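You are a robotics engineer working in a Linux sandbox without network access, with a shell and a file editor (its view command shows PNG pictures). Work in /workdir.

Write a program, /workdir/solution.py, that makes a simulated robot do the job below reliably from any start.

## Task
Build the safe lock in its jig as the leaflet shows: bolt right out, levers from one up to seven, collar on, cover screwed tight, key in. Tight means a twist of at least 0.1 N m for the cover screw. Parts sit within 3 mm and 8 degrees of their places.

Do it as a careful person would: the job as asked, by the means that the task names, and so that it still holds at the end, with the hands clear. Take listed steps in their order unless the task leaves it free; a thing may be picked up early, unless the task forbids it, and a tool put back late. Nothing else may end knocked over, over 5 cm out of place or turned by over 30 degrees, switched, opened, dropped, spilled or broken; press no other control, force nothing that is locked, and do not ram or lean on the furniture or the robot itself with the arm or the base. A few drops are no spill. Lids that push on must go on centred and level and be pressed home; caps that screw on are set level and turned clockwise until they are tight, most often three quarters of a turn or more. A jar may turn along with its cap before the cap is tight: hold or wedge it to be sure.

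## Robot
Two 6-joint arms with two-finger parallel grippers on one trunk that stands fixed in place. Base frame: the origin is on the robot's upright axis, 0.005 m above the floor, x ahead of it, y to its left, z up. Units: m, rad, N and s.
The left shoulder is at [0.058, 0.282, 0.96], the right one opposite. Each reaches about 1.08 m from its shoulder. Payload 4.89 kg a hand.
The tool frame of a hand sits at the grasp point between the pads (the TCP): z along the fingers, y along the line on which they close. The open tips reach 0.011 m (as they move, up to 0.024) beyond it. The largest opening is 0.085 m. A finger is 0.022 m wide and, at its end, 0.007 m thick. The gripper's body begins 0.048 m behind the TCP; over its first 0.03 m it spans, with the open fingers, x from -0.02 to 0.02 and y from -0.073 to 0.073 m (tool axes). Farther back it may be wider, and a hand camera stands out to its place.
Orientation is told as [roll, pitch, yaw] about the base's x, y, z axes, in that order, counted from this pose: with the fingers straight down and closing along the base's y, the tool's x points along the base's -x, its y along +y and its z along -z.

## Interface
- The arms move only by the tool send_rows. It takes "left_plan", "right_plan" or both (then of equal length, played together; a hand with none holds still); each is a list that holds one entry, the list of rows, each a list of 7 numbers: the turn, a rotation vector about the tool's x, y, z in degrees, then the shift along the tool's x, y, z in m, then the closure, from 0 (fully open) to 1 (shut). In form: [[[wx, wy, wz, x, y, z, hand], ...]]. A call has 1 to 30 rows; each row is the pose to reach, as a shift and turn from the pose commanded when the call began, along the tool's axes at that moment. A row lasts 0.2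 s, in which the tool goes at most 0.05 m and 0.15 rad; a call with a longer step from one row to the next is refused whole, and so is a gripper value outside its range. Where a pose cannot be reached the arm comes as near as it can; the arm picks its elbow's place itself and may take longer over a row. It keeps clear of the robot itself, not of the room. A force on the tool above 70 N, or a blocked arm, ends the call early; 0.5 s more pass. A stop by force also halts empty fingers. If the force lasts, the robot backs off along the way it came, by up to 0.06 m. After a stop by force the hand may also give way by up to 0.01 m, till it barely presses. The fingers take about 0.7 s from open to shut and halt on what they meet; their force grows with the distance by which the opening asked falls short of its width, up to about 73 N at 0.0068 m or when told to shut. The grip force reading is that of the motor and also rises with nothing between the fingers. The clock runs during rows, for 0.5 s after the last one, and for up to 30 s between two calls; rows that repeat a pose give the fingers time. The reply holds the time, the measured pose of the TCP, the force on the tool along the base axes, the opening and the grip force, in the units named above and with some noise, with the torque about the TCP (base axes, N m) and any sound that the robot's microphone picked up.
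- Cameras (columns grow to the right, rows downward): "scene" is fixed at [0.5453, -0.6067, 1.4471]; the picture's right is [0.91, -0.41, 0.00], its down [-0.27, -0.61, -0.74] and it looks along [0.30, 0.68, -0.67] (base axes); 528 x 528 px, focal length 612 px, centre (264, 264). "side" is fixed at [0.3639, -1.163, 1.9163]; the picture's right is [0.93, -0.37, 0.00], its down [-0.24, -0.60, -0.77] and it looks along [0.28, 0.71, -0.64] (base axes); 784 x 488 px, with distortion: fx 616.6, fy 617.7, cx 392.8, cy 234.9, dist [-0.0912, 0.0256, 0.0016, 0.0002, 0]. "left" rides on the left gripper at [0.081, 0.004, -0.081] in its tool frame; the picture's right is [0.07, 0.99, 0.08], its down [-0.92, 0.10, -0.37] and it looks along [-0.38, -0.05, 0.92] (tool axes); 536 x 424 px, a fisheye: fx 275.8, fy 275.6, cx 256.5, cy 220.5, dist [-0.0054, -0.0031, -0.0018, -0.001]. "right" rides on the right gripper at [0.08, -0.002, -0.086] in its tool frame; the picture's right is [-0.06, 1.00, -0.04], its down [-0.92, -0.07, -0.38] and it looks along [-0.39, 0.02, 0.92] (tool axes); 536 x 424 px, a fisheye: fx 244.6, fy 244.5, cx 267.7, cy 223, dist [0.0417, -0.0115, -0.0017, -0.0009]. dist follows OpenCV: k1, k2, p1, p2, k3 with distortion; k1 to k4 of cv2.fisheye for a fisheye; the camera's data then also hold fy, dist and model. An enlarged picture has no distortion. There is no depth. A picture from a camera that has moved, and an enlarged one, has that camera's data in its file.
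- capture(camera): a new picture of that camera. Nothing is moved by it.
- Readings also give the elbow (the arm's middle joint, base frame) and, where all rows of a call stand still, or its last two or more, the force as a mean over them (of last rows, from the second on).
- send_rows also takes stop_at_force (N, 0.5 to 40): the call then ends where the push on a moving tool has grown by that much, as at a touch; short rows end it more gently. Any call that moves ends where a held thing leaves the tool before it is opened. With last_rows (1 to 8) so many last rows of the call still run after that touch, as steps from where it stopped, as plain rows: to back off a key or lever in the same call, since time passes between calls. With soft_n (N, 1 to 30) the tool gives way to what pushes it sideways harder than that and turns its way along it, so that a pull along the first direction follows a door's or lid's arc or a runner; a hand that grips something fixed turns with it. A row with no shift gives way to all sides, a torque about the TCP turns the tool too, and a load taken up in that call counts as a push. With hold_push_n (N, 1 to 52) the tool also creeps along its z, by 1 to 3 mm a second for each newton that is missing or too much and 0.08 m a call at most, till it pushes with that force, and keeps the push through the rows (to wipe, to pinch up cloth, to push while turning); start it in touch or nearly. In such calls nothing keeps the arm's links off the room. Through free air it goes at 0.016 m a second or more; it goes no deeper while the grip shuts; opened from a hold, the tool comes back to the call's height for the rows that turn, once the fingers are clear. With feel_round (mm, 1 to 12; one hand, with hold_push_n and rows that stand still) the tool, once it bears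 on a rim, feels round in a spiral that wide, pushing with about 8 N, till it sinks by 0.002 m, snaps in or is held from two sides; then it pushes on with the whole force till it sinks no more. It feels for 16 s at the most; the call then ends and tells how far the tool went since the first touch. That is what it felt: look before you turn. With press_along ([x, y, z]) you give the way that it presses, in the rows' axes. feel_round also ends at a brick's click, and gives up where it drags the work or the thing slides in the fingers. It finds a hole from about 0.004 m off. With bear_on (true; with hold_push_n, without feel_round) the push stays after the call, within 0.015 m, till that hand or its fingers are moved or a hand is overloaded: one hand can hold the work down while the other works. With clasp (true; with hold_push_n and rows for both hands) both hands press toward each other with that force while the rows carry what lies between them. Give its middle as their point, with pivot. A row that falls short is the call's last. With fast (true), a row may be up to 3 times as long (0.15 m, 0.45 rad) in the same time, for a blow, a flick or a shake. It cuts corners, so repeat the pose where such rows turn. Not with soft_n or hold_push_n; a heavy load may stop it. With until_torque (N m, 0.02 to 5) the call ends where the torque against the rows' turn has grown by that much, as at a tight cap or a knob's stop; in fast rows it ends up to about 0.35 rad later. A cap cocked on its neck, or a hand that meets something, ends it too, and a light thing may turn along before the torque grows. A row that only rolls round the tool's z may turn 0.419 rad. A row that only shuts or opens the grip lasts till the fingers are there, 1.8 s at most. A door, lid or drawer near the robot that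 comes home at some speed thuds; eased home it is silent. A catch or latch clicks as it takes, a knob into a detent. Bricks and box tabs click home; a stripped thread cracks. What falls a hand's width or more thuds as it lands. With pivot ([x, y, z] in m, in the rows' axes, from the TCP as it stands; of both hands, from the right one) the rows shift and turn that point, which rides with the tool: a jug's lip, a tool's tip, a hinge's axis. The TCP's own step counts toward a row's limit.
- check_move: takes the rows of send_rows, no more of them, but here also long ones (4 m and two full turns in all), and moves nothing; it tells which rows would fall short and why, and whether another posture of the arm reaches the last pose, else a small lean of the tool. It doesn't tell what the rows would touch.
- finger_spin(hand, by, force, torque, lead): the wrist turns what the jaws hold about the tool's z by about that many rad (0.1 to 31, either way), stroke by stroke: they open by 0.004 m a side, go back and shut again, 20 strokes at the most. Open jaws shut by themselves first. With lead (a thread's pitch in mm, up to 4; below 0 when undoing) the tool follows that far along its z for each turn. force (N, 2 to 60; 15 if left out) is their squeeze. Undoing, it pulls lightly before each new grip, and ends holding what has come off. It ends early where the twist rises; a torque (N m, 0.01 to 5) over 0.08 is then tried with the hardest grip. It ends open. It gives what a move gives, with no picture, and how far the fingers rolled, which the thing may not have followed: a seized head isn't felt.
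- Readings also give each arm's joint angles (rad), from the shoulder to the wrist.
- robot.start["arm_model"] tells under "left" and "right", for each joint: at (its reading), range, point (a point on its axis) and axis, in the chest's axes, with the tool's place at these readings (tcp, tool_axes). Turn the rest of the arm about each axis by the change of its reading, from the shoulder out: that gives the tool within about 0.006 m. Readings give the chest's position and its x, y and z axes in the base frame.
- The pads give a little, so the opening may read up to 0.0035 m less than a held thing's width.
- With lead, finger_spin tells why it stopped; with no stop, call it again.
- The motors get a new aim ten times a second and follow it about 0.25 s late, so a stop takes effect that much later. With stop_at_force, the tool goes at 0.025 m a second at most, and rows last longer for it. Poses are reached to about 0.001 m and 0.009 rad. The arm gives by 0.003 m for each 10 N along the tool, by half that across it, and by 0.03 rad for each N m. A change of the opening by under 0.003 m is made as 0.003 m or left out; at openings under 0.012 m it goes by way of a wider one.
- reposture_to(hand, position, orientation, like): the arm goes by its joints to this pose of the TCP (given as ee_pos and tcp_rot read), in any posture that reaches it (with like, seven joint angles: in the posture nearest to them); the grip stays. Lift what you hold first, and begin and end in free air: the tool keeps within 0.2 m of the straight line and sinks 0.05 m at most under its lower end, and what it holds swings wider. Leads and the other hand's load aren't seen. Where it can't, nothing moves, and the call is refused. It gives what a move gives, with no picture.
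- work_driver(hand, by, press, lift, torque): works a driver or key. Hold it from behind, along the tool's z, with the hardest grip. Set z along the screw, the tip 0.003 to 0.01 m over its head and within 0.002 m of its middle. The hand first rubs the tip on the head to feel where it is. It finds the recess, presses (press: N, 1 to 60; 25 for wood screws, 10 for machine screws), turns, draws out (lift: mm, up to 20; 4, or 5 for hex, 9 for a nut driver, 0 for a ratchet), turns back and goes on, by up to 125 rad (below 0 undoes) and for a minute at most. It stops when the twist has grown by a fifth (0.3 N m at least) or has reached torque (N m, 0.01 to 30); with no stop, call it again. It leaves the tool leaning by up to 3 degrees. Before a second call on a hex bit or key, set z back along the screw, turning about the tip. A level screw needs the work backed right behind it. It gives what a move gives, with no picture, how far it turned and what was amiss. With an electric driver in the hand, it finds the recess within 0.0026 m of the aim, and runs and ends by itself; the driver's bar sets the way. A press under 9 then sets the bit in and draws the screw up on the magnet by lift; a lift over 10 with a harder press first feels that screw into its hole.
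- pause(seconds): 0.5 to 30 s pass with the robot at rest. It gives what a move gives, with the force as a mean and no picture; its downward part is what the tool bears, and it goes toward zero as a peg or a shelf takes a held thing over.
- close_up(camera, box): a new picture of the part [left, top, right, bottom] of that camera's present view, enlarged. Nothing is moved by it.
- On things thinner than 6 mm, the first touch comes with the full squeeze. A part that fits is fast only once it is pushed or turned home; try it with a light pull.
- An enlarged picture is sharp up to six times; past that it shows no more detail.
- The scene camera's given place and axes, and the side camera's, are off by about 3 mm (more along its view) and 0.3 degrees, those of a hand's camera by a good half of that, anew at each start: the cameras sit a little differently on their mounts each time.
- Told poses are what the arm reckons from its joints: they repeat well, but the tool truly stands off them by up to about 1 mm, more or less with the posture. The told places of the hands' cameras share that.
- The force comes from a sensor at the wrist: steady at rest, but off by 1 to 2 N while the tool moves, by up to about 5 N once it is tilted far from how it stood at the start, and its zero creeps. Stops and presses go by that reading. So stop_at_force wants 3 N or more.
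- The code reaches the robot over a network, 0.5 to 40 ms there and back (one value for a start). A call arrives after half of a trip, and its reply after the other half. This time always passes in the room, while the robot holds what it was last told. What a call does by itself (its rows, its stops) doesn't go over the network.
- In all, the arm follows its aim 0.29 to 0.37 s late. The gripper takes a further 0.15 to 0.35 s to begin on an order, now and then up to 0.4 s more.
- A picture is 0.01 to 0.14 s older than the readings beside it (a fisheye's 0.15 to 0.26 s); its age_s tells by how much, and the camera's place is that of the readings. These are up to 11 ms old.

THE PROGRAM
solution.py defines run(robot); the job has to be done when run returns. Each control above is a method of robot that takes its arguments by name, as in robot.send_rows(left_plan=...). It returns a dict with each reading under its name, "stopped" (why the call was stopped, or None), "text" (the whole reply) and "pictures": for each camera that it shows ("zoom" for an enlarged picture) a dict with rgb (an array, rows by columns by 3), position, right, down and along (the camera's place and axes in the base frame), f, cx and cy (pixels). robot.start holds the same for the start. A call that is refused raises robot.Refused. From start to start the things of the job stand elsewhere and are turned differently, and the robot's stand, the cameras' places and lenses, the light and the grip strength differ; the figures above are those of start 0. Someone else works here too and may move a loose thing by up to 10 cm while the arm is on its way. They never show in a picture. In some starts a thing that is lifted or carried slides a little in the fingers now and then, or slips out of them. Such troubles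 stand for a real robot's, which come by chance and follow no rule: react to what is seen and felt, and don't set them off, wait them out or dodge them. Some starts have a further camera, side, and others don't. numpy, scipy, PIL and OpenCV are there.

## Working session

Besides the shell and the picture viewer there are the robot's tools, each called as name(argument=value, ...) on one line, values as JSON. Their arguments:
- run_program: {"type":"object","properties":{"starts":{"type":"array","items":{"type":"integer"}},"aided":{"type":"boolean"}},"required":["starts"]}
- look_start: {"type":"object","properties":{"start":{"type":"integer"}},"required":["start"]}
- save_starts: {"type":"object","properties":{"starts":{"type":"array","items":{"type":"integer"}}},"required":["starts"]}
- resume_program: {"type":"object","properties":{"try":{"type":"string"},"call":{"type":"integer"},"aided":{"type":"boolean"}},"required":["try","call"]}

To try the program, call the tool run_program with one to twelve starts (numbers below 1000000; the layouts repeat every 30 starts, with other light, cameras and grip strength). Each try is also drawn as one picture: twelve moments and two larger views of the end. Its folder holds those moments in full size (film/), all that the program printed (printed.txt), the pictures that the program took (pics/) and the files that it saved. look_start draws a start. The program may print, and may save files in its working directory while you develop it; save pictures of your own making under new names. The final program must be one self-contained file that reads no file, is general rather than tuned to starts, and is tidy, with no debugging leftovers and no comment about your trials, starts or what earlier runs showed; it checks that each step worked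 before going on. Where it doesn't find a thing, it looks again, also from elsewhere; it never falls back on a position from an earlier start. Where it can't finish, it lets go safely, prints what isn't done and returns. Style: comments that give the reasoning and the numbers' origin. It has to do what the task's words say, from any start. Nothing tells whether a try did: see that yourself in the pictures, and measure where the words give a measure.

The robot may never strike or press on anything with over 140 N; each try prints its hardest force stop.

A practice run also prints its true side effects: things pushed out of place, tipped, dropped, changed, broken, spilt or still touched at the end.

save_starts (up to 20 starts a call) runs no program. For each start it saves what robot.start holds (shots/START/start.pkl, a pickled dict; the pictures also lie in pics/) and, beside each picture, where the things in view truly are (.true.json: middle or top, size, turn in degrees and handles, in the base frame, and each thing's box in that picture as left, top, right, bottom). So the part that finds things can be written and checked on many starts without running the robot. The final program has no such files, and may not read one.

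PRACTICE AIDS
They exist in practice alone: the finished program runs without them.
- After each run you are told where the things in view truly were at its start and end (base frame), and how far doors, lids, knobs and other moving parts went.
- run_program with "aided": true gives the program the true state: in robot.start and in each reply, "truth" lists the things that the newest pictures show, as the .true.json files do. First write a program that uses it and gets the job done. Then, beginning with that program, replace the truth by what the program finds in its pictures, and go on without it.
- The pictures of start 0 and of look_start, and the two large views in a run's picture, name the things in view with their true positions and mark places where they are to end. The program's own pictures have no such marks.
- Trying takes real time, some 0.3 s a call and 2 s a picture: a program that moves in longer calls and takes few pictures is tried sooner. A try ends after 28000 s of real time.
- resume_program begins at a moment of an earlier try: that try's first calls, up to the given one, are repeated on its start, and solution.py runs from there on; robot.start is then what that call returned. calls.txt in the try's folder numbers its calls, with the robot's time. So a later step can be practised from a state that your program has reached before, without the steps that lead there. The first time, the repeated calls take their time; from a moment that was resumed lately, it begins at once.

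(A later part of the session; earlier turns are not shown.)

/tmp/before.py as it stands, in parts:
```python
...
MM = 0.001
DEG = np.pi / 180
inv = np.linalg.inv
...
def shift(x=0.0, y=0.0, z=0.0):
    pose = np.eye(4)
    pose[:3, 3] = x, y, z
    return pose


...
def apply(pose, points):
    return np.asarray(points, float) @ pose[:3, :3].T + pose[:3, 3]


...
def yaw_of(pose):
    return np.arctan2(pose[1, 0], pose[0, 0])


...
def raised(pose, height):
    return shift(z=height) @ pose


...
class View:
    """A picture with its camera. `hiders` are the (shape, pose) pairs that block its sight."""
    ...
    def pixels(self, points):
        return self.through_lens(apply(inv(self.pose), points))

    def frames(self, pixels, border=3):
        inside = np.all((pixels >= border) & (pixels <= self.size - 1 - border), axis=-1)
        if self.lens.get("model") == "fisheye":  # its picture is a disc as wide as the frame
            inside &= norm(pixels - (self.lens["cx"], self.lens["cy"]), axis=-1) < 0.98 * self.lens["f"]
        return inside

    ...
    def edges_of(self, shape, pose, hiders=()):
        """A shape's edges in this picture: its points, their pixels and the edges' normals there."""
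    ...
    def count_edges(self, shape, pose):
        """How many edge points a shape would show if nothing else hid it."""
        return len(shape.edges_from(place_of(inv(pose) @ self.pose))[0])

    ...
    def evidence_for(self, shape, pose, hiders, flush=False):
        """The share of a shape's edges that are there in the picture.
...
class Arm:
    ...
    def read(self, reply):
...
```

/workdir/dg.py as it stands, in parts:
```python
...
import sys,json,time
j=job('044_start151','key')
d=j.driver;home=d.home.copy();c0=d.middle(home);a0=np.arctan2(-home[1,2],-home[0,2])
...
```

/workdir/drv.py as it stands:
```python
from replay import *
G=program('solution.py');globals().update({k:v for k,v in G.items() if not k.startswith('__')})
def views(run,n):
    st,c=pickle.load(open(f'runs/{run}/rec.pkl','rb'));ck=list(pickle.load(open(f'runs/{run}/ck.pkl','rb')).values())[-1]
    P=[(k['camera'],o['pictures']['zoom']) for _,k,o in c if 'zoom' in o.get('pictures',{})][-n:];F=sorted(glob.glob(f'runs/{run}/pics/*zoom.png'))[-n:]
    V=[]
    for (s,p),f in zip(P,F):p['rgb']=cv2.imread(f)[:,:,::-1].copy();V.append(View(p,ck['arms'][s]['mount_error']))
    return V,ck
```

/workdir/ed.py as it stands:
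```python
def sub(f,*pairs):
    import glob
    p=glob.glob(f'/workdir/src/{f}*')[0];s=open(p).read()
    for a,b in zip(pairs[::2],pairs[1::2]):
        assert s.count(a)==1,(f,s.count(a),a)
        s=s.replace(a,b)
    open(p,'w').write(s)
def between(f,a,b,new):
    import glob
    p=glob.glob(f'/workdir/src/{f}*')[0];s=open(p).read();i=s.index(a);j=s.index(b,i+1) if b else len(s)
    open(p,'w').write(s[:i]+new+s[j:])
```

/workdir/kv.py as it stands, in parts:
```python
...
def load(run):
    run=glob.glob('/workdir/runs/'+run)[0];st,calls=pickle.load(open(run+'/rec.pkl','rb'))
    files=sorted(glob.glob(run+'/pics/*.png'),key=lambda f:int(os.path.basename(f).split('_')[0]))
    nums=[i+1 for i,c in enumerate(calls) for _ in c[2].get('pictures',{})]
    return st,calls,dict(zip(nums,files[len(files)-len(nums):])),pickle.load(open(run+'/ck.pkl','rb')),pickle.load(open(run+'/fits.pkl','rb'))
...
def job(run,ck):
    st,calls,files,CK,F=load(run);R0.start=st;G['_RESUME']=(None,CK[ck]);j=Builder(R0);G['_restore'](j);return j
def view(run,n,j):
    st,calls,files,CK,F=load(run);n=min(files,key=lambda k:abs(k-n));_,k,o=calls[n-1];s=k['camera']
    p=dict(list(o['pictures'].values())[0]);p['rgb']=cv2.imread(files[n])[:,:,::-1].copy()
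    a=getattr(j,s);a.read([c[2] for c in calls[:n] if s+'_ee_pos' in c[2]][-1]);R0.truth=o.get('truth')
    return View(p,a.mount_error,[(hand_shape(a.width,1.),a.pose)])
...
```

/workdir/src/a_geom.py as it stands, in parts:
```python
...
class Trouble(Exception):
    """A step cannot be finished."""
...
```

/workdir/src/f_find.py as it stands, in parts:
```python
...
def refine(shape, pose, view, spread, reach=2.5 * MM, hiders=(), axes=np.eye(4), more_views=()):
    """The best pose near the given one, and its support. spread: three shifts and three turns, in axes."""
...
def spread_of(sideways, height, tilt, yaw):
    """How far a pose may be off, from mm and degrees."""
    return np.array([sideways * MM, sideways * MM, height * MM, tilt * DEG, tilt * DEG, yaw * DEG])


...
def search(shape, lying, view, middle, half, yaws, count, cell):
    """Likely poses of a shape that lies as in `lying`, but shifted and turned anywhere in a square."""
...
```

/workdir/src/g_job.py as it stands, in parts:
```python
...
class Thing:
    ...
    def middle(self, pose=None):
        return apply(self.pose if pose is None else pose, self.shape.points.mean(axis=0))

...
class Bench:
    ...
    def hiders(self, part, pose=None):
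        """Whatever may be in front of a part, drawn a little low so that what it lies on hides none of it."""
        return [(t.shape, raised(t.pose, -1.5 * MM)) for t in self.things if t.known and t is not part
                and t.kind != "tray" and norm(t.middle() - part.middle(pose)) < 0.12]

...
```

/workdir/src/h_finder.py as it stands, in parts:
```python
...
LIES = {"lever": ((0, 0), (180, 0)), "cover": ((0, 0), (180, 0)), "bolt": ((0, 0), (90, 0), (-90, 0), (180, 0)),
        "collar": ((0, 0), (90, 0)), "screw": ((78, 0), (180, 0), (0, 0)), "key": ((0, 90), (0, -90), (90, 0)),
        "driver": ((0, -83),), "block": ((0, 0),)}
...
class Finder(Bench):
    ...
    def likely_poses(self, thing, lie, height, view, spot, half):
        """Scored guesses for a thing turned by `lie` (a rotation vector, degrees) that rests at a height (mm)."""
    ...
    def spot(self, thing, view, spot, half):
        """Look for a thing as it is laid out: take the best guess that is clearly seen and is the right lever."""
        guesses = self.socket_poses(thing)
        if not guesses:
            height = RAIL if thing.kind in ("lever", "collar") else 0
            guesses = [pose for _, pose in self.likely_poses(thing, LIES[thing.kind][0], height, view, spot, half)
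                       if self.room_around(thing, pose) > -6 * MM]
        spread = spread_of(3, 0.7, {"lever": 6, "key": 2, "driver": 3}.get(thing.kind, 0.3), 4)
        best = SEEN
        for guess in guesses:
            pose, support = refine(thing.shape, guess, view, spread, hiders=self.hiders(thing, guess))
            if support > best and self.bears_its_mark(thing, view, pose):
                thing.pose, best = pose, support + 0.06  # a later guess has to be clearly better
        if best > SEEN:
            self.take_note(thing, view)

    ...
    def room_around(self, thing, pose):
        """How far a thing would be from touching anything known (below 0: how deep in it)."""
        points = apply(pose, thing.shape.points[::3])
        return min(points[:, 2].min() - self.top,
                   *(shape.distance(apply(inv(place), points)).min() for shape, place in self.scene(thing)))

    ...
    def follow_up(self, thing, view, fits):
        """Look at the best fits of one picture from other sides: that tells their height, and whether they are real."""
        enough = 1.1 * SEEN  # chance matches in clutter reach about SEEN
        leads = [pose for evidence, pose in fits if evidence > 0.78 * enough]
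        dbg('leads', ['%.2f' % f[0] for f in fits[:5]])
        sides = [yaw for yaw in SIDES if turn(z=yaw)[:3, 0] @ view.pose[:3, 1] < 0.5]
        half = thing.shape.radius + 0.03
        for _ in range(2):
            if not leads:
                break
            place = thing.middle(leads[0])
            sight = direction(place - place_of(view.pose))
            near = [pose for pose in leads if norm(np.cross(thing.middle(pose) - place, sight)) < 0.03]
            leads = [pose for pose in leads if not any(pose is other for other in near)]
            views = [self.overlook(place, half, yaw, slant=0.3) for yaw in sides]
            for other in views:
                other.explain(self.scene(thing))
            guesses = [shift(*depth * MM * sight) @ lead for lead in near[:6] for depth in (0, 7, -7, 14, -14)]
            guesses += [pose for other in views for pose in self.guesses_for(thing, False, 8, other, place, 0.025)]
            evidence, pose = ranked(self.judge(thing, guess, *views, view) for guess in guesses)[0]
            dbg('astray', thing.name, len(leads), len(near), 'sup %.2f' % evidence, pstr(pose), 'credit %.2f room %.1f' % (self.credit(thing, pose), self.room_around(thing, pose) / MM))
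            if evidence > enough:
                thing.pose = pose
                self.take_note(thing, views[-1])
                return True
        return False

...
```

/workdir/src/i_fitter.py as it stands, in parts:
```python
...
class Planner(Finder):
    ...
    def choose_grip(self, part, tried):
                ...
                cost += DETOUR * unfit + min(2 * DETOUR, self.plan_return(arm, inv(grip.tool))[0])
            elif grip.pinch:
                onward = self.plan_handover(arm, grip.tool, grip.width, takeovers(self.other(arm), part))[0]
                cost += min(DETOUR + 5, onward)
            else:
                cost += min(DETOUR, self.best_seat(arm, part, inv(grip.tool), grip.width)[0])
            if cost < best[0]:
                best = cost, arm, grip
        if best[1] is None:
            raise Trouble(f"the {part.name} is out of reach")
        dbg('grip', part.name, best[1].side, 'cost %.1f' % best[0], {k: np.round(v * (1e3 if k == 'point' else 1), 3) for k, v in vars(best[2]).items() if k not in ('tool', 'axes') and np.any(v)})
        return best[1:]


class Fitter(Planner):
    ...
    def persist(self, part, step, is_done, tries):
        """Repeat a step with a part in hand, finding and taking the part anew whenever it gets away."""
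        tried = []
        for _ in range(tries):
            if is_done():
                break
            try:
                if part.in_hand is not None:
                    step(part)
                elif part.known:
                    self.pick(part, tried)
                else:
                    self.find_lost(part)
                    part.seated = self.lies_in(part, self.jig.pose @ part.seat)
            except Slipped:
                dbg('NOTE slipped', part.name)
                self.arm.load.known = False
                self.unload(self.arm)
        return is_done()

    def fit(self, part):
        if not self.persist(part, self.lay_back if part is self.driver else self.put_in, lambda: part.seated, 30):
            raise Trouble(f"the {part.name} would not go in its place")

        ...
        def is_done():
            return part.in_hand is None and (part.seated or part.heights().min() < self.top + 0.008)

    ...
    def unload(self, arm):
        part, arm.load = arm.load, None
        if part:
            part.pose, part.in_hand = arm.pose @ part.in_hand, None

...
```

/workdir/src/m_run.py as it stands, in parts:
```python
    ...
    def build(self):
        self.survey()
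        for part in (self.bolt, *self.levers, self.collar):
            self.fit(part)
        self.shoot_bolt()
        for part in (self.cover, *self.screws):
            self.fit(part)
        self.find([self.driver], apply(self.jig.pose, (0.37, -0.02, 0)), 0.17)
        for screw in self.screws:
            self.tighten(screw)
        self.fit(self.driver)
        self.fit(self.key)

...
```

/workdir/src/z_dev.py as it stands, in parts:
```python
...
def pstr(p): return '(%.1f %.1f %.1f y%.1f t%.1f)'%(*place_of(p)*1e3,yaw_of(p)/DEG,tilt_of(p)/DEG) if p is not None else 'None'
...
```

View /workdir/v/s27.png

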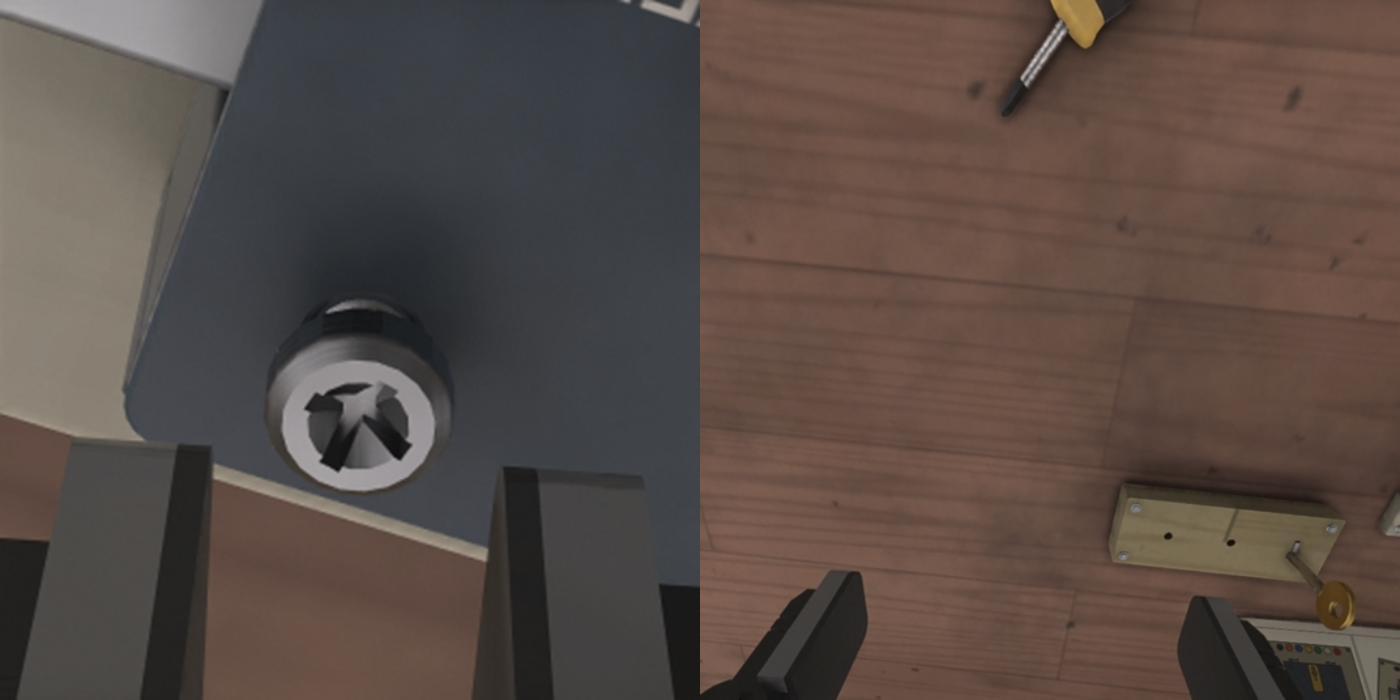

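```bash
cd /workdir && cat runs/047_start27/pics/352_zoom.json; echo; cat src/d_view.py src/f_find.py
```

```text
{"position": [0.73, -0.3466, 1.0496], "right": [-0.0405, 0.9968, -0.0685], "down": [0.865, 0.0693, 0.4971], "along": [0.5003, -0.0391, -0.865], "f": 346.0, "cx": 232.6, "cy": 404.3, "age_s": 0.169}
# ---------------------------------------------------------------- pictures

GAMMA = 2.2


class View:
    """A picture with its camera. `hiders` are the (shape, pose) pairs that block its sight."""

    def __init__(self, picture, mount_error=np.eye(4), hiders=()):
        self.lens = picture
        self.told = shift(*picture["position"])
        axes = np.column_stack([picture["right"], picture["down"], picture["along"]])
        self.told[:3, :3] = Rotation.from_matrix(axes).as_matrix()
        self.pose = self.told @ mount_error
        self.hiders = list(hiders)
        self.memo = {}  # results of search(), which like things share
        self.image = cv2.GaussianBlur(np.asarray(picture["rgb"], np.float32), (0, 0), 0.7)
        self.size = np.array(self.image.shape[1::-1])
        self.explained = np.zeros(self.image.shape[:2], np.uint8)  # where known things have their edges
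        # Most of a picture is plain, so the median step between pixels measures its grain.
        self.grain = max(0.7, float(np.median(norm(self.image[::3, 2:] - self.image[::3, :-2], axis=2))) / 2)

    def through_lens(self, points):
        """Pixels of points given in the camera's frame (the lens models of OpenCV)."""
        lens = self.lens
        x, y, z = points[..., 0], points[..., 1], points[..., 2]
        if lens.get("model") == "fisheye":
            r = np.hypot(x, y) + 1e-12
            angle = np.minimum(np.arctan2(r, z), 1.5)
            gain = angle * np.polyval([*lens["dist"][::-1], 1], angle ** 2) / r
            u, v = x * gain, y * gain
        else:
            u, v = x / np.maximum(z, 1e-4), y / np.maximum(z, 1e-4)
            if lens.get("model") == "radial":
                k1, k2, p1, p2, k3 = lens["dist"]
                r2 = np.minimum(u * u + v * v, 1.5)
                gain = np.polyval([k3, k2, k1, 1], r2)
                u, v = (u * gain + 2 * p1 * u * v + p2 * (r2 + 2 * u * u),
                        v * gain + 2 * p2 * u * v + p1 * (r2 + 2 * v * v))
        return np.stack([lens["f"] * u + lens["cx"], lens.get("fy", lens["f"]) * v + lens["cy"]], axis=-1)

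    def pixels(self, points):
        return self.through_lens(apply(inv(self.pose), points))

    def frames(self, pixels, border=3):
        inside = np.all((pixels >= border) & (pixels <= self.size - 1 - border), axis=-1)
        if self.lens.get("model") == "fisheye":  # its picture is a disc as wide as the frame
            inside &= norm(pixels - (self.lens["cx"], self.lens["cy"]), axis=-1) < 0.98 * self.lens["f"]
        return inside

    def shows(self, points, hiders=()):
        """Which points are in the picture and not behind something known."""
        seen = self.frames(self.pixels(points))
        for shape, pose in [*self.hiders, *hiders]:
            back = inv(pose)
            seen[seen] = ~shape.hides(apply(back, points[seen]), apply(back, place_of(self.pose)), 0.0)
        return seen

    def colours(self, pixels):
        pixels = np.asarray(pixels, np.float32)
        table = pixels.reshape(len(pixels), -1, 2)
        return cv2.remap(self.image, table, None, cv2.INTER_CUBIC,
                         borderMode=cv2.BORDER_REPLICATE).reshape(*pixels.shape[:-1], 3)

    def edges_of(self, shape, pose, hiders=()):
        """A shape's edges in this picture: its points, their pixels and the edges' normals there."""
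        points, tangents = shape.edges_from(apply(inv(pose), place_of(self.pose)))
        seen = self.shows(apply(pose, points), hiders)
        points, tangents = points[seen], tangents[seen]
        pixels = self.pixels(apply(pose, points))
        along = self.pixels(apply(pose, points + 1e-4 * tangents)) - pixels
        along /= norm(along, axis=1)[:, None] + 1e-12
        return points, pixels, along[:, ::-1] * (1, -1)

    def count_edges(self, shape, pose):
        """How many edge points a shape would show if nothing else hid it."""
        return len(shape.edges_from(place_of(inv(pose) @ self.pose))[0])

    def misses(self, shape, pose):
        """True if most of a shape is behind the fingers or outside the picture."""
        return len(self.edges_of(shape, pose)[0]) < 0.3 * self.count_edges(shape, pose)

    def explain(self, scene):
        """Mark the edges of known (shape, pose) pairs, so that they are not taken for those of another thing."""
        self.memo.clear()
        for shape, pose in scene:
            _, pixels, normals = self.edges_of(shape, pose, [(s, raised(p, -MM)) for s, p in scene if p is not pose])
            reach = 1.3 * MM * self.lens["f"] / apart(pose, self.pose)[0]
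            for pixel, along in zip(pixels, reach * normals[:, ::-1] * (1, -1)):
                cv2.line(self.explained, *np.rint([pixel - along, pixel + along]).astype(int), 1, int(1.5 * reach) + 1)

    def is_unexplained(self, pixels):
        cells = np.clip(np.rint(pixels).astype(int), 0, self.size - 1)
        return self.explained[cells[..., 1], cells[..., 0]] == 0

    def evidence_for(self, shape, pose, hiders, flush=False):
        """The share of a shape's edges that are there in the picture.

        Edges that are hidden count half as much against it as missing ones. So do those that
        something known explains, unless the shape lies flush on that.
        """
        _, pixels, normals = self.edges_of(shape, pose, hiders)
        telling = self.is_unexplained(pixels) | flush
        if telling.sum() < 8:
            return 0.0
        offsets, weights = self.steps_across(pixels[telling], normals[telling], 2)
        met = np.minimum(1, 1.5 * (weights * (abs(offsets) < 1.1)).max(axis=1))
        return 2 * met.sum() / (len(met) + self.count_edges(shape, pose))

    def steps_across(self, pixels, normals, reach):
        """The four strongest colour steps along each normal: their offsets (px) and weights (0 to 1)."""
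        offsets = np.arange(-reach - 1.5, reach + 2, 0.5)
        sideways = normals[:, ::-1] * (1, -1)
        lines = pixels[:, None] + offsets[:, None] * normals[:, None]
        profile = np.mean([self.colours(lines + k * sideways[:, None]) for k in (-2, -1, 0, 1, 2)], axis=0)
        here = norm(profile[:, 4:-1] - profile[:, 1:-4], axis=2) / 1.5 / self.grain
        # A lens blurs light, not pixel values: only with the gamma undone does an edge lie where it is steepest.
        light = (np.maximum(profile, 0) / 255) ** GAMMA
        slope = norm(light[:, 3:] - light[:, :-3], axis=2)
        before, middle, after = slope[:, :-2], slope[:, 1:-1], slope[:, 2:]
        peak = (middle > before) & (middle >= after) & (here > 1.8)
        summit = 0.25 * (after - before) / np.maximum(2 * middle - before - after, 1e-9)
        where = offsets[1:-4] + 0.75 + np.where(peak, summit, 0)
        weight = np.where(peak, here ** 2 / (here ** 2 + 3.0 ** 2), 0)
        # Sharpening leaves a faint echo on both sides of a strong edge.
        weight *= here > 0.3 * cv2.dilate(here, np.ones((1, 13), np.uint8))
        best = np.argsort(-weight, axis=1)[:, :4]
        return np.take_along_axis(where, best, 1), np.take_along_axis(weight, best, 1)


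def adjust(shape, views, pose_of, spread, reach, hiders=()):
    """Least-squares fit of a shape's edges to those in the pictures.

    pose_of(x) gives the shape's pose for the unknowns x, which are expected within `spread` of 0.
    Edges are looked for within `reach` (m), then ever nearer.
    Returns x and the share of the edge points that have an edge in the picture.
    """
    spread = np.asarray(spread, float)
    x = np.zeros(len(spread))
    support = 0.0
    for stage in (1.0, 0.5, 0.25, 0.0):
        slopes, offsets, weights, widths = [], [], [], []
        pose = pose_of(x)
        for view in views:
            points, pixels, normals = view.edges_of(shape, pose, hiders)
            if len(points) < 8:
                continue
            per_metre = view.lens["f"] / norm(apply(pose, points.mean(axis=0)) - place_of(view.pose))
            width = max(0.6, shape.exactness * per_metre, 0.4 * stage * reach * per_metre)
            offset, weight = view.steps_across(pixels, normals, np.ceil(2.5 * width))
            columns = []
            for step in np.diag(spread * 1e-3):
                change = view.pixels(apply(pose_of(x + step), points)) - pixels
                columns.append(np.sum(change * normals, axis=1) * 1e3)
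            slopes.append(np.transpose(columns))
            offsets.append(offset)
            weights.append(weight)
            widths.append(np.full(len(points), width))
        if not slopes:
            return x, 0.0
        slopes, offsets, weights, widths = map(np.concatenate, (slopes, offsets, weights, widths))
        rows = np.arange(len(slopes))
        step = np.zeros(len(x))
        for narrowing in (1.4, 1.4, 1.2, 1.0, 1.0, 0.8, 0.8) if stage else (1.0,) * 4:
            misses = offsets - (slopes @ step)[:, None]
            belief = weights * np.exp(-0.5 * (misses / (narrowing * widths[:, None])) ** 2)
            choice = belief.argmax(axis=1)
            # Neighbouring points err alike, so that four of them count as one.
            trust = belief[rows, choice] / widths ** 2 / 4
            step = np.linalg.solve(slopes.T @ (slopes * trust[:, None]) + np.eye(len(x)),
                                   slopes.T @ (trust * offsets[rows, choice]) - x / spread)
        x = x + step * spread
        near = np.abs(offsets - (slopes @ step)[:, None]) < 1.7 * widths[:, None]
        support = float(np.mean(np.minimum(1, 1.5 * (weights * near).max(axis=1))))
    return x, support


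# ---------------------------------------------------------------- finding things in pictures

def refine(shape, pose, view, spread, reach=2.5 * MM, hiders=(), axes=np.eye(4), more_views=()):
    """The best pose near the given one, and its support. spread: three shifts and three turns, in axes."""
    centre = axes.copy()
    centre[:3, 3] = apply(pose, shape.points.mean(axis=0))
    from_centre = inv(centre) @ pose
    x, support = adjust(shape, [view, *more_views], lambda x: centre @ nudge(x) @ from_centre, spread, reach, hiders)
    return centre @ nudge(x) @ from_centre, support


def best_fit(shape, guesses, view, spread, enough=2.0, **options):
    """Refine the guesses in turn, until one has enough support."""
    best = None, -1.0
    for guess in guesses:
        fit = refine(shape, guess, view, spread, **options)
        if fit[1] > best[1] + 0.02:  # between equal fits the earlier guess is the likelier
            best = fit
        if best[1] > enough:
            break
    return best


def spread_of(sideways, height, tilt, yaw):
    """How far a pose may be off, from mm and degrees."""
    return np.array([sideways * MM, sideways * MM, height * MM, tilt * DEG, tilt * DEG, yaw * DEG])


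def edge_directions(view, grid, height):
    """The picture seen from above on a level plane, as edge strength times exp(2i * edge direction)."""
    pixels = view.pixels(np.dstack([grid, np.full(grid.shape[:2], height)]))
    top_view = cv2.GaussianBlur(view.colours(pixels), (0, 0), 0.7)
    along_x, along_y = np.gradient(top_view, axis=(0, 1))
    slope = along_y - 1j * along_x
    faint = (1.2 * view.grain + 0.025 * top_view.mean(axis=2)) ** 2  # grain of the sensor and of the wood
    field = (slope ** 2).sum(axis=2) / ((abs(slope) ** 2).sum(axis=2) + 3 * faint)
    return field * view.frames(pixels) * view.is_unexplained(pixels)


def search(shape, lying, view, middle, half, yaws, count, cell):
    """Likely poses of a shape that lies as in `lying`, but shifted and turned anywhere in a square."""
    centre = apply(lying, shape.points.mean(axis=0))
    lying = shift(*-centre[:2]) @ lying
    points, tangents = shape.edges_from(apply(inv(lying), (0.001, 0.002, centre[2] + 2)))
    points, tangents = apply(lying, points), tangents @ lying[:3, :3].T
    level = np.flatnonzero(abs(tangents[:, 2]) < 0.9)
    level = level[::len(level) // 160 + 1]
    points, directions = points[level], np.arctan2(tangents[level, 1], tangents[level, 0])

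    # Edges at different heights are looked up in top views of their own, which undoes the parallax.
    size, rim = int(2 * half / cell), int(shape.radius / cell) + 2
    ticks = (np.arange(size + 2 * rim) - rim) * cell - half
    grid = np.dstack(np.meshgrid(middle[0] + ticks, middle[1] + ticks, indexing="ij"))
    layers = np.round(points[:, 2] / (3 * cell)).astype(int)
    agreement = view.memo.setdefault((*middle[:2], size, rim, cell), {})  # in percent, for 12 directions
    for layer in set(layers) - set(agreement):
        field = edge_directions(view, grid, 3 * cell * layer)
        agreement[layer] = [(100 * field * np.exp(-2j * np.pi * k / 12)).real.astype(np.int16) for k in range(12)]

    best, best_yaw = np.zeros((size, size), np.int16), np.zeros((size, size))
    for yaw in yaws:
        cells = np.round(apply(turn(z=yaw), points)[:, :2] / cell).astype(int) + rim
        bins = np.round((directions + yaw) * 12 / np.pi).astype(int) % 12
        score = np.zeros_like(best)
        for (i, j), layer, k in zip(cells.tolist(), layers.tolist(), bins.tolist()):
            score += agreement[layer][k][i:i + size, j:j + size]
        best_yaw[score > best] = yaw
        best = np.maximum(best, score)

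    found, gap = [], max(3, rim // 3)
    for _ in range(count):
        i, j = np.unravel_index(best.argmax(), best.shape)
        pose = shift(*grid[i + rim, j + rim]) @ turn(z=best_yaw[i, j]) @ lying
        found.append((best[i, j] / 100 / len(points), pose))
        best[max(0, i - gap):i + gap, max(0, j - gap):j + gap] = 0
    return found


class Overview:
    """A stretch of the bench as it looked at first. The same picture, taken again, shows where a lost part is."""

    HALF = 0.2

    def __init__(self, arm, spot, view):
        self.arm, self.spot, self.first = arm, spot, view
        ticks = np.arange(-1.1 * self.HALF, 1.1 * self.HALF, MM)
        self.grid = spot + np.stack(np.meshgrid(ticks, ticks, 0, indexing="ij"), axis=-1)[:, :, 0]
        self.changed = np.zeros(self.grid.shape[:2], bool)

    def compare(self, view):
        """Mark the millimetre cells with an edge that was not there before. Soft shadows make none."""
        edges = []
        for picture in (self.first, view):
            top_view = cv2.GaussianBlur(picture.colours(picture.pixels(self.grid)), (0, 0), 1.0)
            edges.append(np.sqrt(np.square(np.gradient(top_view, axis=(0, 1))).sum(axis=(0, 3))))
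        before, now = edges
        self.changed = now > 1.3 * cv2.dilate(before, np.ones((3, 3))) + 2.5 * np.median(before)
        self.changed[self.changed] = view.shows(self.grid[self.changed])

    def blots(self, accounted):
        """The sizes (mm2) and places of the changes that none of the (shape, pose) pairs accounts for."""
        odd = self.changed.copy()
        for shape, pose in accounted:
            odd[odd] = ~shape.hides(apply(inv(pose), self.grid[odd]), place_of(inv(pose) @ self.first.pose), 4 * MM)
        labels = cv2.connectedComponents(cv2.dilate(odd.astype(np.uint8), np.ones((9, 9))))[1][odd]
        return [(size, self.grid[odd][labels == k].mean(axis=0))
                for k, size in enumerate(np.bincount(labels)) if size > 30]

    def share_changed(self, points):
        """The share of the points that are seen against changed cells."""
        eye = place_of(self.first.pose)
        shadows = eye + (points - eye) * ((self.spot - eye)[2] / (points - eye)[:, 2:])
        cells = np.rint((shadows - self.grid[0, 0])[:, :2] / MM).astype(int)
        cells = cells[np.all((cells >= 0) & (cells < len(self.grid)), axis=1)]
        return self.changed[cells[:, 0], cells[:, 1]].sum() / len(points)


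class Mark:
    """A numbered mark whose middle lies at a pose: its digit's pattern and contrast, and its ground colour."""

    def __init__(self, view, pose, digit_height):
        across, up = np.meshgrid(np.linspace(-0.52, 0.52, 16), np.linspace(-0.62, 0.62, 20))
        patch = view.colours(view.pixels(apply(pose, np.dstack([across, up, 0 * up]) * digit_height)))
        ground = np.median(np.r_[patch[:, 0], patch[:, -1]], axis=0)
        pattern = cv2.GaussianBlur(norm(patch - ground, axis=2), (0, 0), 0.8).ravel()
        self.pattern, self.contrast = direction(pattern - pattern.mean()), pattern.std()
        self.ground = np.log(np.maximum(ground, 0) + 20)

    def tint_mismatch(self, other):
        tint = self.ground - other.ground
        return norm(tint - 0.8 * tint.mean())

    def mismatch(self, other):
        """About 0 for the same digit on the same colour. Colour counts little, as paints and exposures differ."""
        return 1 - self.pattern @ other.pattern + 0.15 * self.tint_mismatch(other)


def measure_belly(view, pose, scale):
    """How far a lever's belly stands out (mm): where the brass ends, going outwards."""
    bellies = np.arange(-1, 7.5, 0.1)
    x, y = np.meshgrid(np.linspace(27, 42, 20), -LEVER_SIDE - bellies)
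    profile = view.colours(view.pixels(apply(pose, np.dstack([x, y, 0 * x + LEVER]) * scale * MM))).mean(axis=1)
    slope = norm(np.gradient(profile, axis=0), axis=1)
    peaks = np.flatnonzero((slope >= np.roll(slope, 1)) & (slope >= np.roll(slope, -1)) & (slope >= 0.5 * slope.max()))
    return float(np.clip(bellies[peaks[0]], 0.2, 7))
```

```bash
cd /workdir && cat > s27.py <<'P'
from kv import *
import json
j=job('044_start151','key')
p=json.load(open('runs/047_start27/pics/352_zoom.json'));p['rgb']=cv2.imread('runs/047_start27/pics/352_zoom.png')[:,:,::-1].copy()
print(p['rgb'].shape)
for t in j.things:
    if t is not j.jig:t.known=False
j.jig.pose=shift(0,.3,0)@j.jig.pose
j0=j.jig.pose
for top in (.732,.738,.744,.75):
    j.jig.pose=j0;j.jig.pose=raised(j0,top-j.top)
    v=View(p);d=j.driver;d.known=False;d.home=None
    spot=np.array([.73+.2*.306,-.3466,0])
    print(top,[(round(s,2),pstr(q)) for s,q in j.likely_poses(d,LIES['driver'][0],0,v,spot,.17*1.15)])
    j.spot(d,v,spot,.17*1.15)
    print(d.known,G['_LOG'][-1],d.middle(),len(v.edges_of(d.shape,d.pose)[0]),v.count_edges(d.shape,d.pose),v.pixels(d.middle()))
P
python3 s27.py
```

```text
(536, 536, 3)
0.732 [(0.32, '(663.2 -371.0 740.0 y-42.0 t83.0)'), (0.32, '(880.9 -155.0 740.0 y96.0 t83.0)'), (0.3, '(977.4 -130.3 740.0 y84.0 t83.0)')]
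True [0 0s]   fit#0 _sp sup 0.59 (663.1 -369.5 739.6 y-42.7 t82.5) moved 0.0mm 0.0deg [ 0.63 -0.34  0.75] 112 221 [285.58  17.54]
0.738 [(0.31, '(664.5 -371.0 746.0 y-42.0 t83.0)'), (0.28, '(867.9 -197.9 746.0 y96.0 t83.0)'), (0.28, '(877.2 -241.2 746.0 y-99.0 t83.0)')]
True [0 0s]   fit#1 _sp sup 0.54 (662.5 -371.3 744.5 y-43.4 t81.2) moved 0.0mm 0.0deg [ 0.63 -0.34  0.75] 116 229 [284.71  14.04]
0.744 [(0.31, '(968.3 -135.5 752.0 y84.0 t83.0)'), (0.31, '(875.7 -161.5 752.0 y96.0 t83.0)'), (0.3, '(666.8 -371.4 752.0 y-45.0 t83.0)')]
True [0 0s]   fit#2 _sp sup 0.57 (667.0 -370.1 751.8 y-44.7 t82.8) moved 0.0mm 0.0deg [ 0.63 -0.34  0.76] 116 222 [286.81  19.94]
0.75 [(0.29, '(873.1 -157.6 758.0 y96.0 t83.0)'), (0.28, '(667.1 -371.0 758.0 y-42.0 t83.0)'), (0.28, '(855.9 -238.0 758.0 y93.0 t83.0)')]
True [0 0s]   fit#3 _sp sup 0.79 (666.4 -370.6 759.2 y-39.8 t84.3) moved 0.0mm 0.0deg [ 0.63 -0.34  0.76] 99 222 [284.28   9.07]
```

run_program(starts=[27])

```text
start 27: the program ran to its end; ended at 950 s after 498 calls; force stops 0; side effects: none; picture: runs/048_start27/film.png
truly, at the start (base frame, m): red marked lever middle [0.719, 0.31, 0.763], turned 77.0 degrees; white marked lever middle [0.831, 0.329, 0.763], turned -87.0 degrees; green marked lever middle [0.782, 0.229, 0.763], turned 78.0 degrees; yellow marked lever middle [0.826, 0.213, 0.763], turned -103.0 degrees; blue marked lever middle [0.894, 0.3, 0.763], turned -90.0 degrees; orange marked lever middle [0.779, 0.319, 0.763], turned -93.0 degrees; black marked lever middle [0.726, 0.222, 0.763], turned -85.0 degrees; lever collar middle [0.889, 0.214, 0.764], turned -93.0 degrees; lock bolt middle [0.655, -0.145, 0.756], turned 54.0 degrees; lock cover middle [0.767, -0.204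, 0.751], turned -102.0 degrees; safe key middle [0.899, -0.153, 0.795], turned -93.0 degrees; cover screw middle [0.892, -0.197, 0.772], turned -93.0 degrees; cover screw middle [0.89, -0.241, 0.772], turned -93.0 degrees; stubby screwdriver middle [0.63, -0.337, 0.76], turned -42.0 degrees
truly, at the end (base frame, m): red marked lever middle [0.833, 0.032, 0.764], turned -93.0 degrees; white marked lever middle [0.832, 0.032, 0.766], turned -92.0 degrees; green marked lever middle [0.834, 0.031, 0.769], turned -93.0 degrees; yellow marked lever middle [0.833, 0.031, 0.771], turned -92.0 degrees; blue marked lever middle [0.834, 0.031, 0.773], turned -93.0 degrees; orange marked lever middle [0.832, 0.031, 0.776], turned -93.0 degrees; black marked lever middle [0.834, 0.032, 0.778], turned -92.0 degrees; lever collar middle [0.836, 0.057, 0.782], turned 65.0 degrees; lock bolt middle [0.833, 0.004, 0.772], turned -93.0 degrees; lock cover middle [0.826, 0.022, 0.793], turned -93.0 degrees; safe key middle [0.899, -0.153, 0.795], turned -93.0 degrees; cover screw middle [0.799, 0.072, 0.788], turned -168.0 degrees; cover screw middle [0.854, -0.029, 0.788], turned 133.0 degrees; stubby screwdriver middle [0.63, -0.337, 0.76], turned -42.0 degrees
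Stopped: the driver is out of reach.
Not done: key is not in place; screw 1 is not tight; screw 2 is not tight.
```

```bash
cd /workdir; tail -6 runs/048_start27/log.txt; grep NOTE runs/048_start27/log.txt; cat > s27.py <<'P'
from kv import *
run='048_start27'
j=job(run,'after screw 2');v=view(run,498,j);d=j.driver
spot=apply(j.jig.pose,(0.37,-0.02,0))
print(j.top,pstr(j.jig.pose),apply(inv(j.jig.pose),(0.63,-0.337,.76)))
for s,q in j.likely_poses(d,LIES['driver'][0],0,v,spot,.17*1.15):
    p,sup=refine(d.shape,q,v,spread_of(3,.7,3,4),hiders=j.hiders(d,q))
    print(round(s,2),pstr(p),'room %.1f'%(j.room_around(d,q)/MM),'sup %.2f'%sup,len(v.edges_of(d.shape,p)[0]),v.count_edges(d.shape,p),'ev %.2f'%v.evidence_for(d.shape,p,j.hiders(d,q)))
P
python3 s27.py
```

```text
[489 935s] lowered to 5.4 of 2.2 [ 3.65 -1.16  3.25]
[492 938s]   fit#142 check_seat sup 0.91 (854.0 -28.9 779.9 y-122.5 t0.5) moved 0.3mm 0.6deg
[492 938s] SEATED? screw 2 [ 0.07 -0.08  5.74] [-0.59  0.05  0.05]
[496 946s] spotted driver None 0.4s
[496 946s]   fit#143 _sp sup 0.47 (970.0 -127.1 752.5 y83.1 t83.4) moved 0.0mm 0.0deg
[498 950s] END scale 1.017476114484601
[82 151s] NOTE slipped lever 1
[92 168s] NOTE blots [(471, array([-31.,  45.])), (231, array([  0., -10.]))]
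[102 190s] NOTE astray lever 1 True 17.3s no truth
[110 211s] NOTE handover lever 1 [30.52 -1.63 -3.  ] -24.0 180.0
[121 241s] NOTE slipped lever 1
[131 257s] NOTE blots [(785, array([  0., -14.])), (36, array([79., -7.]))]
[141 279s] NOTE astray lever 1 True 17.1s no truth
[141 279s] NOTE pile out
[149 299s] NOTE set down bolt
[166 332s] NOTE blots [(1429, array([ -0., -12.])), (51, array([  35., -233.])), (41, array([  44., -188.])), (34, array([ -26., -179.]))]
[176 354s] NOTE astray lever 1 True 17.3s no truth
[180 370s] NOTE drag 0.0 -0.3354505192164625 [[-0.35 -8.08]
[192 393s] NOTE blots [(1978, array([8., 4.])), (65, array([  36., -233.])), (42, array([  45., -188.])), (36, array([ -28., -178.]))]
[202 415s] NOTE astray lever 1 True 18.2s no truth
[210 432s] NOTE handover lever 1 [30.52 -1.63 -3.  ] -16.0 180.0
[221 462s] NOTE set down lever 1
[256 531s] NOTE blots [(922, array([ 194., -208.])), (881, array([ 181., -204.])), (72, array([88.,  8.]))]
[267 555s] NOTE astray lever 1 True 18.8s no truth
[439 832s] NOTE slipped screw 2
[449 849s] NOTE blots [(109, array([257.,  81.])), (35, array([-466.,  139.]))]
[460 873s] NOTE astray screw 2 True 19.0s no truth
[469 892s] NOTE handover screw 2 [ 0.   0.  11.5] -8.0 105.0
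0.7437903743455505 (826.9 21.5 785.4 y-92.5 t0.0) [ 0.37 -0.18 -0.03]
0.29 (857.9 -234.9 754.2 y88.2 t85.7) room 0.1 sup 0.47 219 219 ev 0.45
0.29 (969.8 -127.5 752.8 y82.5 t83.8) room 0.1 sup 0.51 85 224 ev 0.29
0.28 (865.0 -249.8 751.4 y-107.9 t82.3) room -12.5 sup 0.36 222 222 ev 0.19
```

```bash
cd /workdir && cat > sp.py <<'P'
import glob,re,collections,numpy as np
S=collections.defaultdict(list)
for f in sorted(glob.glob('runs/0[2-4]*/log.txt')):
    L=open(f).read().split('\n')
    for a,b in zip(L,L[1:]):
        m=re.search(r'\] spotted (\w+)',a);n=re.search(r'_sp sup ([\d.]+)',b)
        if m and n:S[m[1]].append((float(n[1]),f.split('/')[1]))
        m=re.search(r'not spotted (\w+)',a)
        if m:print(f,a)
for k,v in S.items():print(k,len(v),np.percentile([x[0] for x in v],[5,50]),sorted(v)[:6])
P
python3 sp.py
cat > dp.py <<'P'
from kv import *
seen={}
for r in sorted(glob.glob('runs/0*'),reverse=True):
    n=int(r.split('start')[1])
    try:CK=pickle.load(open(r+'/ck.pkl','rb'));ck=list(CK.values())[-1];h=ck['things']['driver']['home'];J=ck['things']['jig']['pose']
    except:continue
    if h is None:continue
    seen.setdefault(n%30,{}).setdefault(n,np.round(np.r_[apply(inv(J)@h,(0,0,.052))[:2]*1e3,yaw_of(inv(J)@h)/DEG]).astype(int).tolist())
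for k in sorted(seen):print(k,list(seen[k].values())[:4])
P
python3 dp.py
```

```text
runs/035_start99/log.txt [252 408s] not spotted driver 0.3s
driver 48 [0.6935 0.84  ] [(0.47, '048_start27'), (0.52, '035_start99'), (0.69, '022_start1'), (0.7, '027_start2'), (0.73, '027_start3'), (0.73, '034_start66')]
block 77 [0.738 0.88 ] [(0.69, '034_start73'), (0.72, '027_start2'), (0.72, '029_start9'), (0.73, '044_start157'), (0.74, '033_start9'), (0.77, '028_start1')]
cover 77 [0.848 0.91 ] [(0.81, '029_start9'), (0.82, '033_start9'), (0.84, '034_start73'), (0.84, '035_start98'), (0.85, '032_start38'), (0.85, '035_start105')]
bolt 77 [0.85 0.91] [(0.82, '029_start11'), (0.83, '034_start71'), (0.84, '034_start67'), (0.85, '034_start60'), (0.85, '035_start109'), (0.85, '035_start93')]
key 77 [0.688 0.8  ] [(0.67, '033_start1'), (0.67, '034_start67'), (0.68, '029_start10'), (0.68, '029_start9'), (0.69, '035_start91'), (0.7, '029_start7')]
screw 154 [0.6065 0.89  ] [(0.52, '029_start11'), (0.53, '027_start5'), (0.53, '029_start15'), (0.54, '034_start73'), (0.54, '034_start73'), (0.59, '033_start35')]
lever 539 [0.98 1.  ] [(0.96, '028_start0'), (0.96, '033_start1'), (0.96, '042_start130'), (0.96, '044_start152'), (0.97, '027_start3'), (0.97, '029_start9')]
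collar 77 [0.78 0.78] [(0.77, '034_start62'), (0.77, '044_start155'), (0.78, '027_start13'), (0.78, '027_start3'), (0.78, '027_start5'), (0.78, '028_start0')]
0 [[351, 12, 41]]
1 [[325, -1, 119], [325, -1, 119], [326, 0, 119], [325, 1, 119]]
2 [[389, -57, 76], [390, -57, 76], [390, -56, 76]]
3 [[370, -93, 25], [370, -92, 25], [370, -93, 25]]
4 [[337, 87, 84], [337, 87, 84], [337, 85, 83]]
5 [[394, 41, 16], [394, 42, 16]]
6 [[419, -61, 160], [419, -60, 160]]
7 [[362, -23, 69], [362, -24, 69], [362, -23, 69]]
8 [[366, 74, 60]]
9 [[376, -144, 115]]
10 [[378, 74, 124], [377, 77, 124], [379, 76, 124]]
11 [[379, 18, 152], [378, 17, 151]]
12 [[416, 44, 154], [416, 42, 154]]
13 [[310, 35, 84], [310, 34, 84], [310, 35, 84]]
14 [[366, 55, 141]]
15 [[370, 16, 74], [370, 17, 74]]
16 [[392, -68, 119]]
17 [[367, 44, 69], [367, 43, 69], [367, 44, 69]]
18 [[351, 54, 112], [351, 56, 113], [350, 55, 113]]
19 [[377, 16, 58]]
```

```bash
cd /workdir && python3 - <<'P'
from ed import *
sub('h_',"""            pose, support = refine(thing.shape, guess, view, spread, hiders=self.hiders(thing, guess))
            if support > best and""","""            pose, support = refine(thing.shape, guess, view, spread, hiders=self.hiders(thing, guess))
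            framed = view.frames(view.pixels(apply(pose, thing.shape.points))).mean()
            support *= (1 + framed) / 2  # a few edges at the picture's rim match by chance
            if support > best and""")
sub('m_',"apply(self.jig.pose, (0.37, -0.02, 0)), 0.17)","apply(self.jig.pose, (0.36, -0.06, 0)), 0.2)")
sub('i_',"""        if best[1] is None:
            raise Trouble(f"the {part.name} is out of reach")
""","""        if best[1] is None:
            raise OutOfReach(f"the {part.name} is out of reach")
""","""                self.unload(self.arm)
        return is_done()""","""                self.unload(self.arm)
            except OutOfReach:
                if part.astray:
                    raise
                part.known = False  # one picture may have misled; it is now looked for from several sides
        return is_done()""")
P
grep -n -A8 "class Trouble" src/a_geom.py; sed -n 1,40p src/a_geom.py
```

```text
30:class Trouble(Exception):
31-    """A step cannot be finished."""
32-
33-
34-class Slipped(Exception):
35-    """A part has left the fingers."""
36-
37-
38-# ---------------------------------------------------------------- poses (4 x 4 matrices)
"""Builds the seven-lever safe lock in its jig.

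The order is the leaflet's: bolt right out, levers one to seven, collar, cover, both cover screws
(driven tight with the screwdriver, which is laid back), key.

Everything is found with the hands' cameras, by fitting the edges of simple models to the pictures.
The jig comes first: seen from several sides and felt with the fingertips, it gives each camera's
true mount, the kit's scale and the bench's height. A part is measured again just before it is taken,
in the fingers, and in its seat. One that has been moved or has slipped is searched for and taken
anew, through the other hand if it lies the wrong way up.
"""
import contextlib
import copy
import functools
import itertools
import operator

import cv2
import numpy as np
from scipy.optimize import least_squares
from scipy.spatial.transform import Rotation

MM = 0.001
DEG = np.pi / 180
inv = np.linalg.inv
norm = np.linalg.norm
first_of = operator.itemgetter(0)


class Trouble(Exception):
    """A step cannot be finished."""


class Slipped(Exception):
    """A part has left the fingers."""


# ---------------------------------------------------------------- poses (4 x 4 matrices)

def shift(x=0.0, y=0.0, z=0.0):
```

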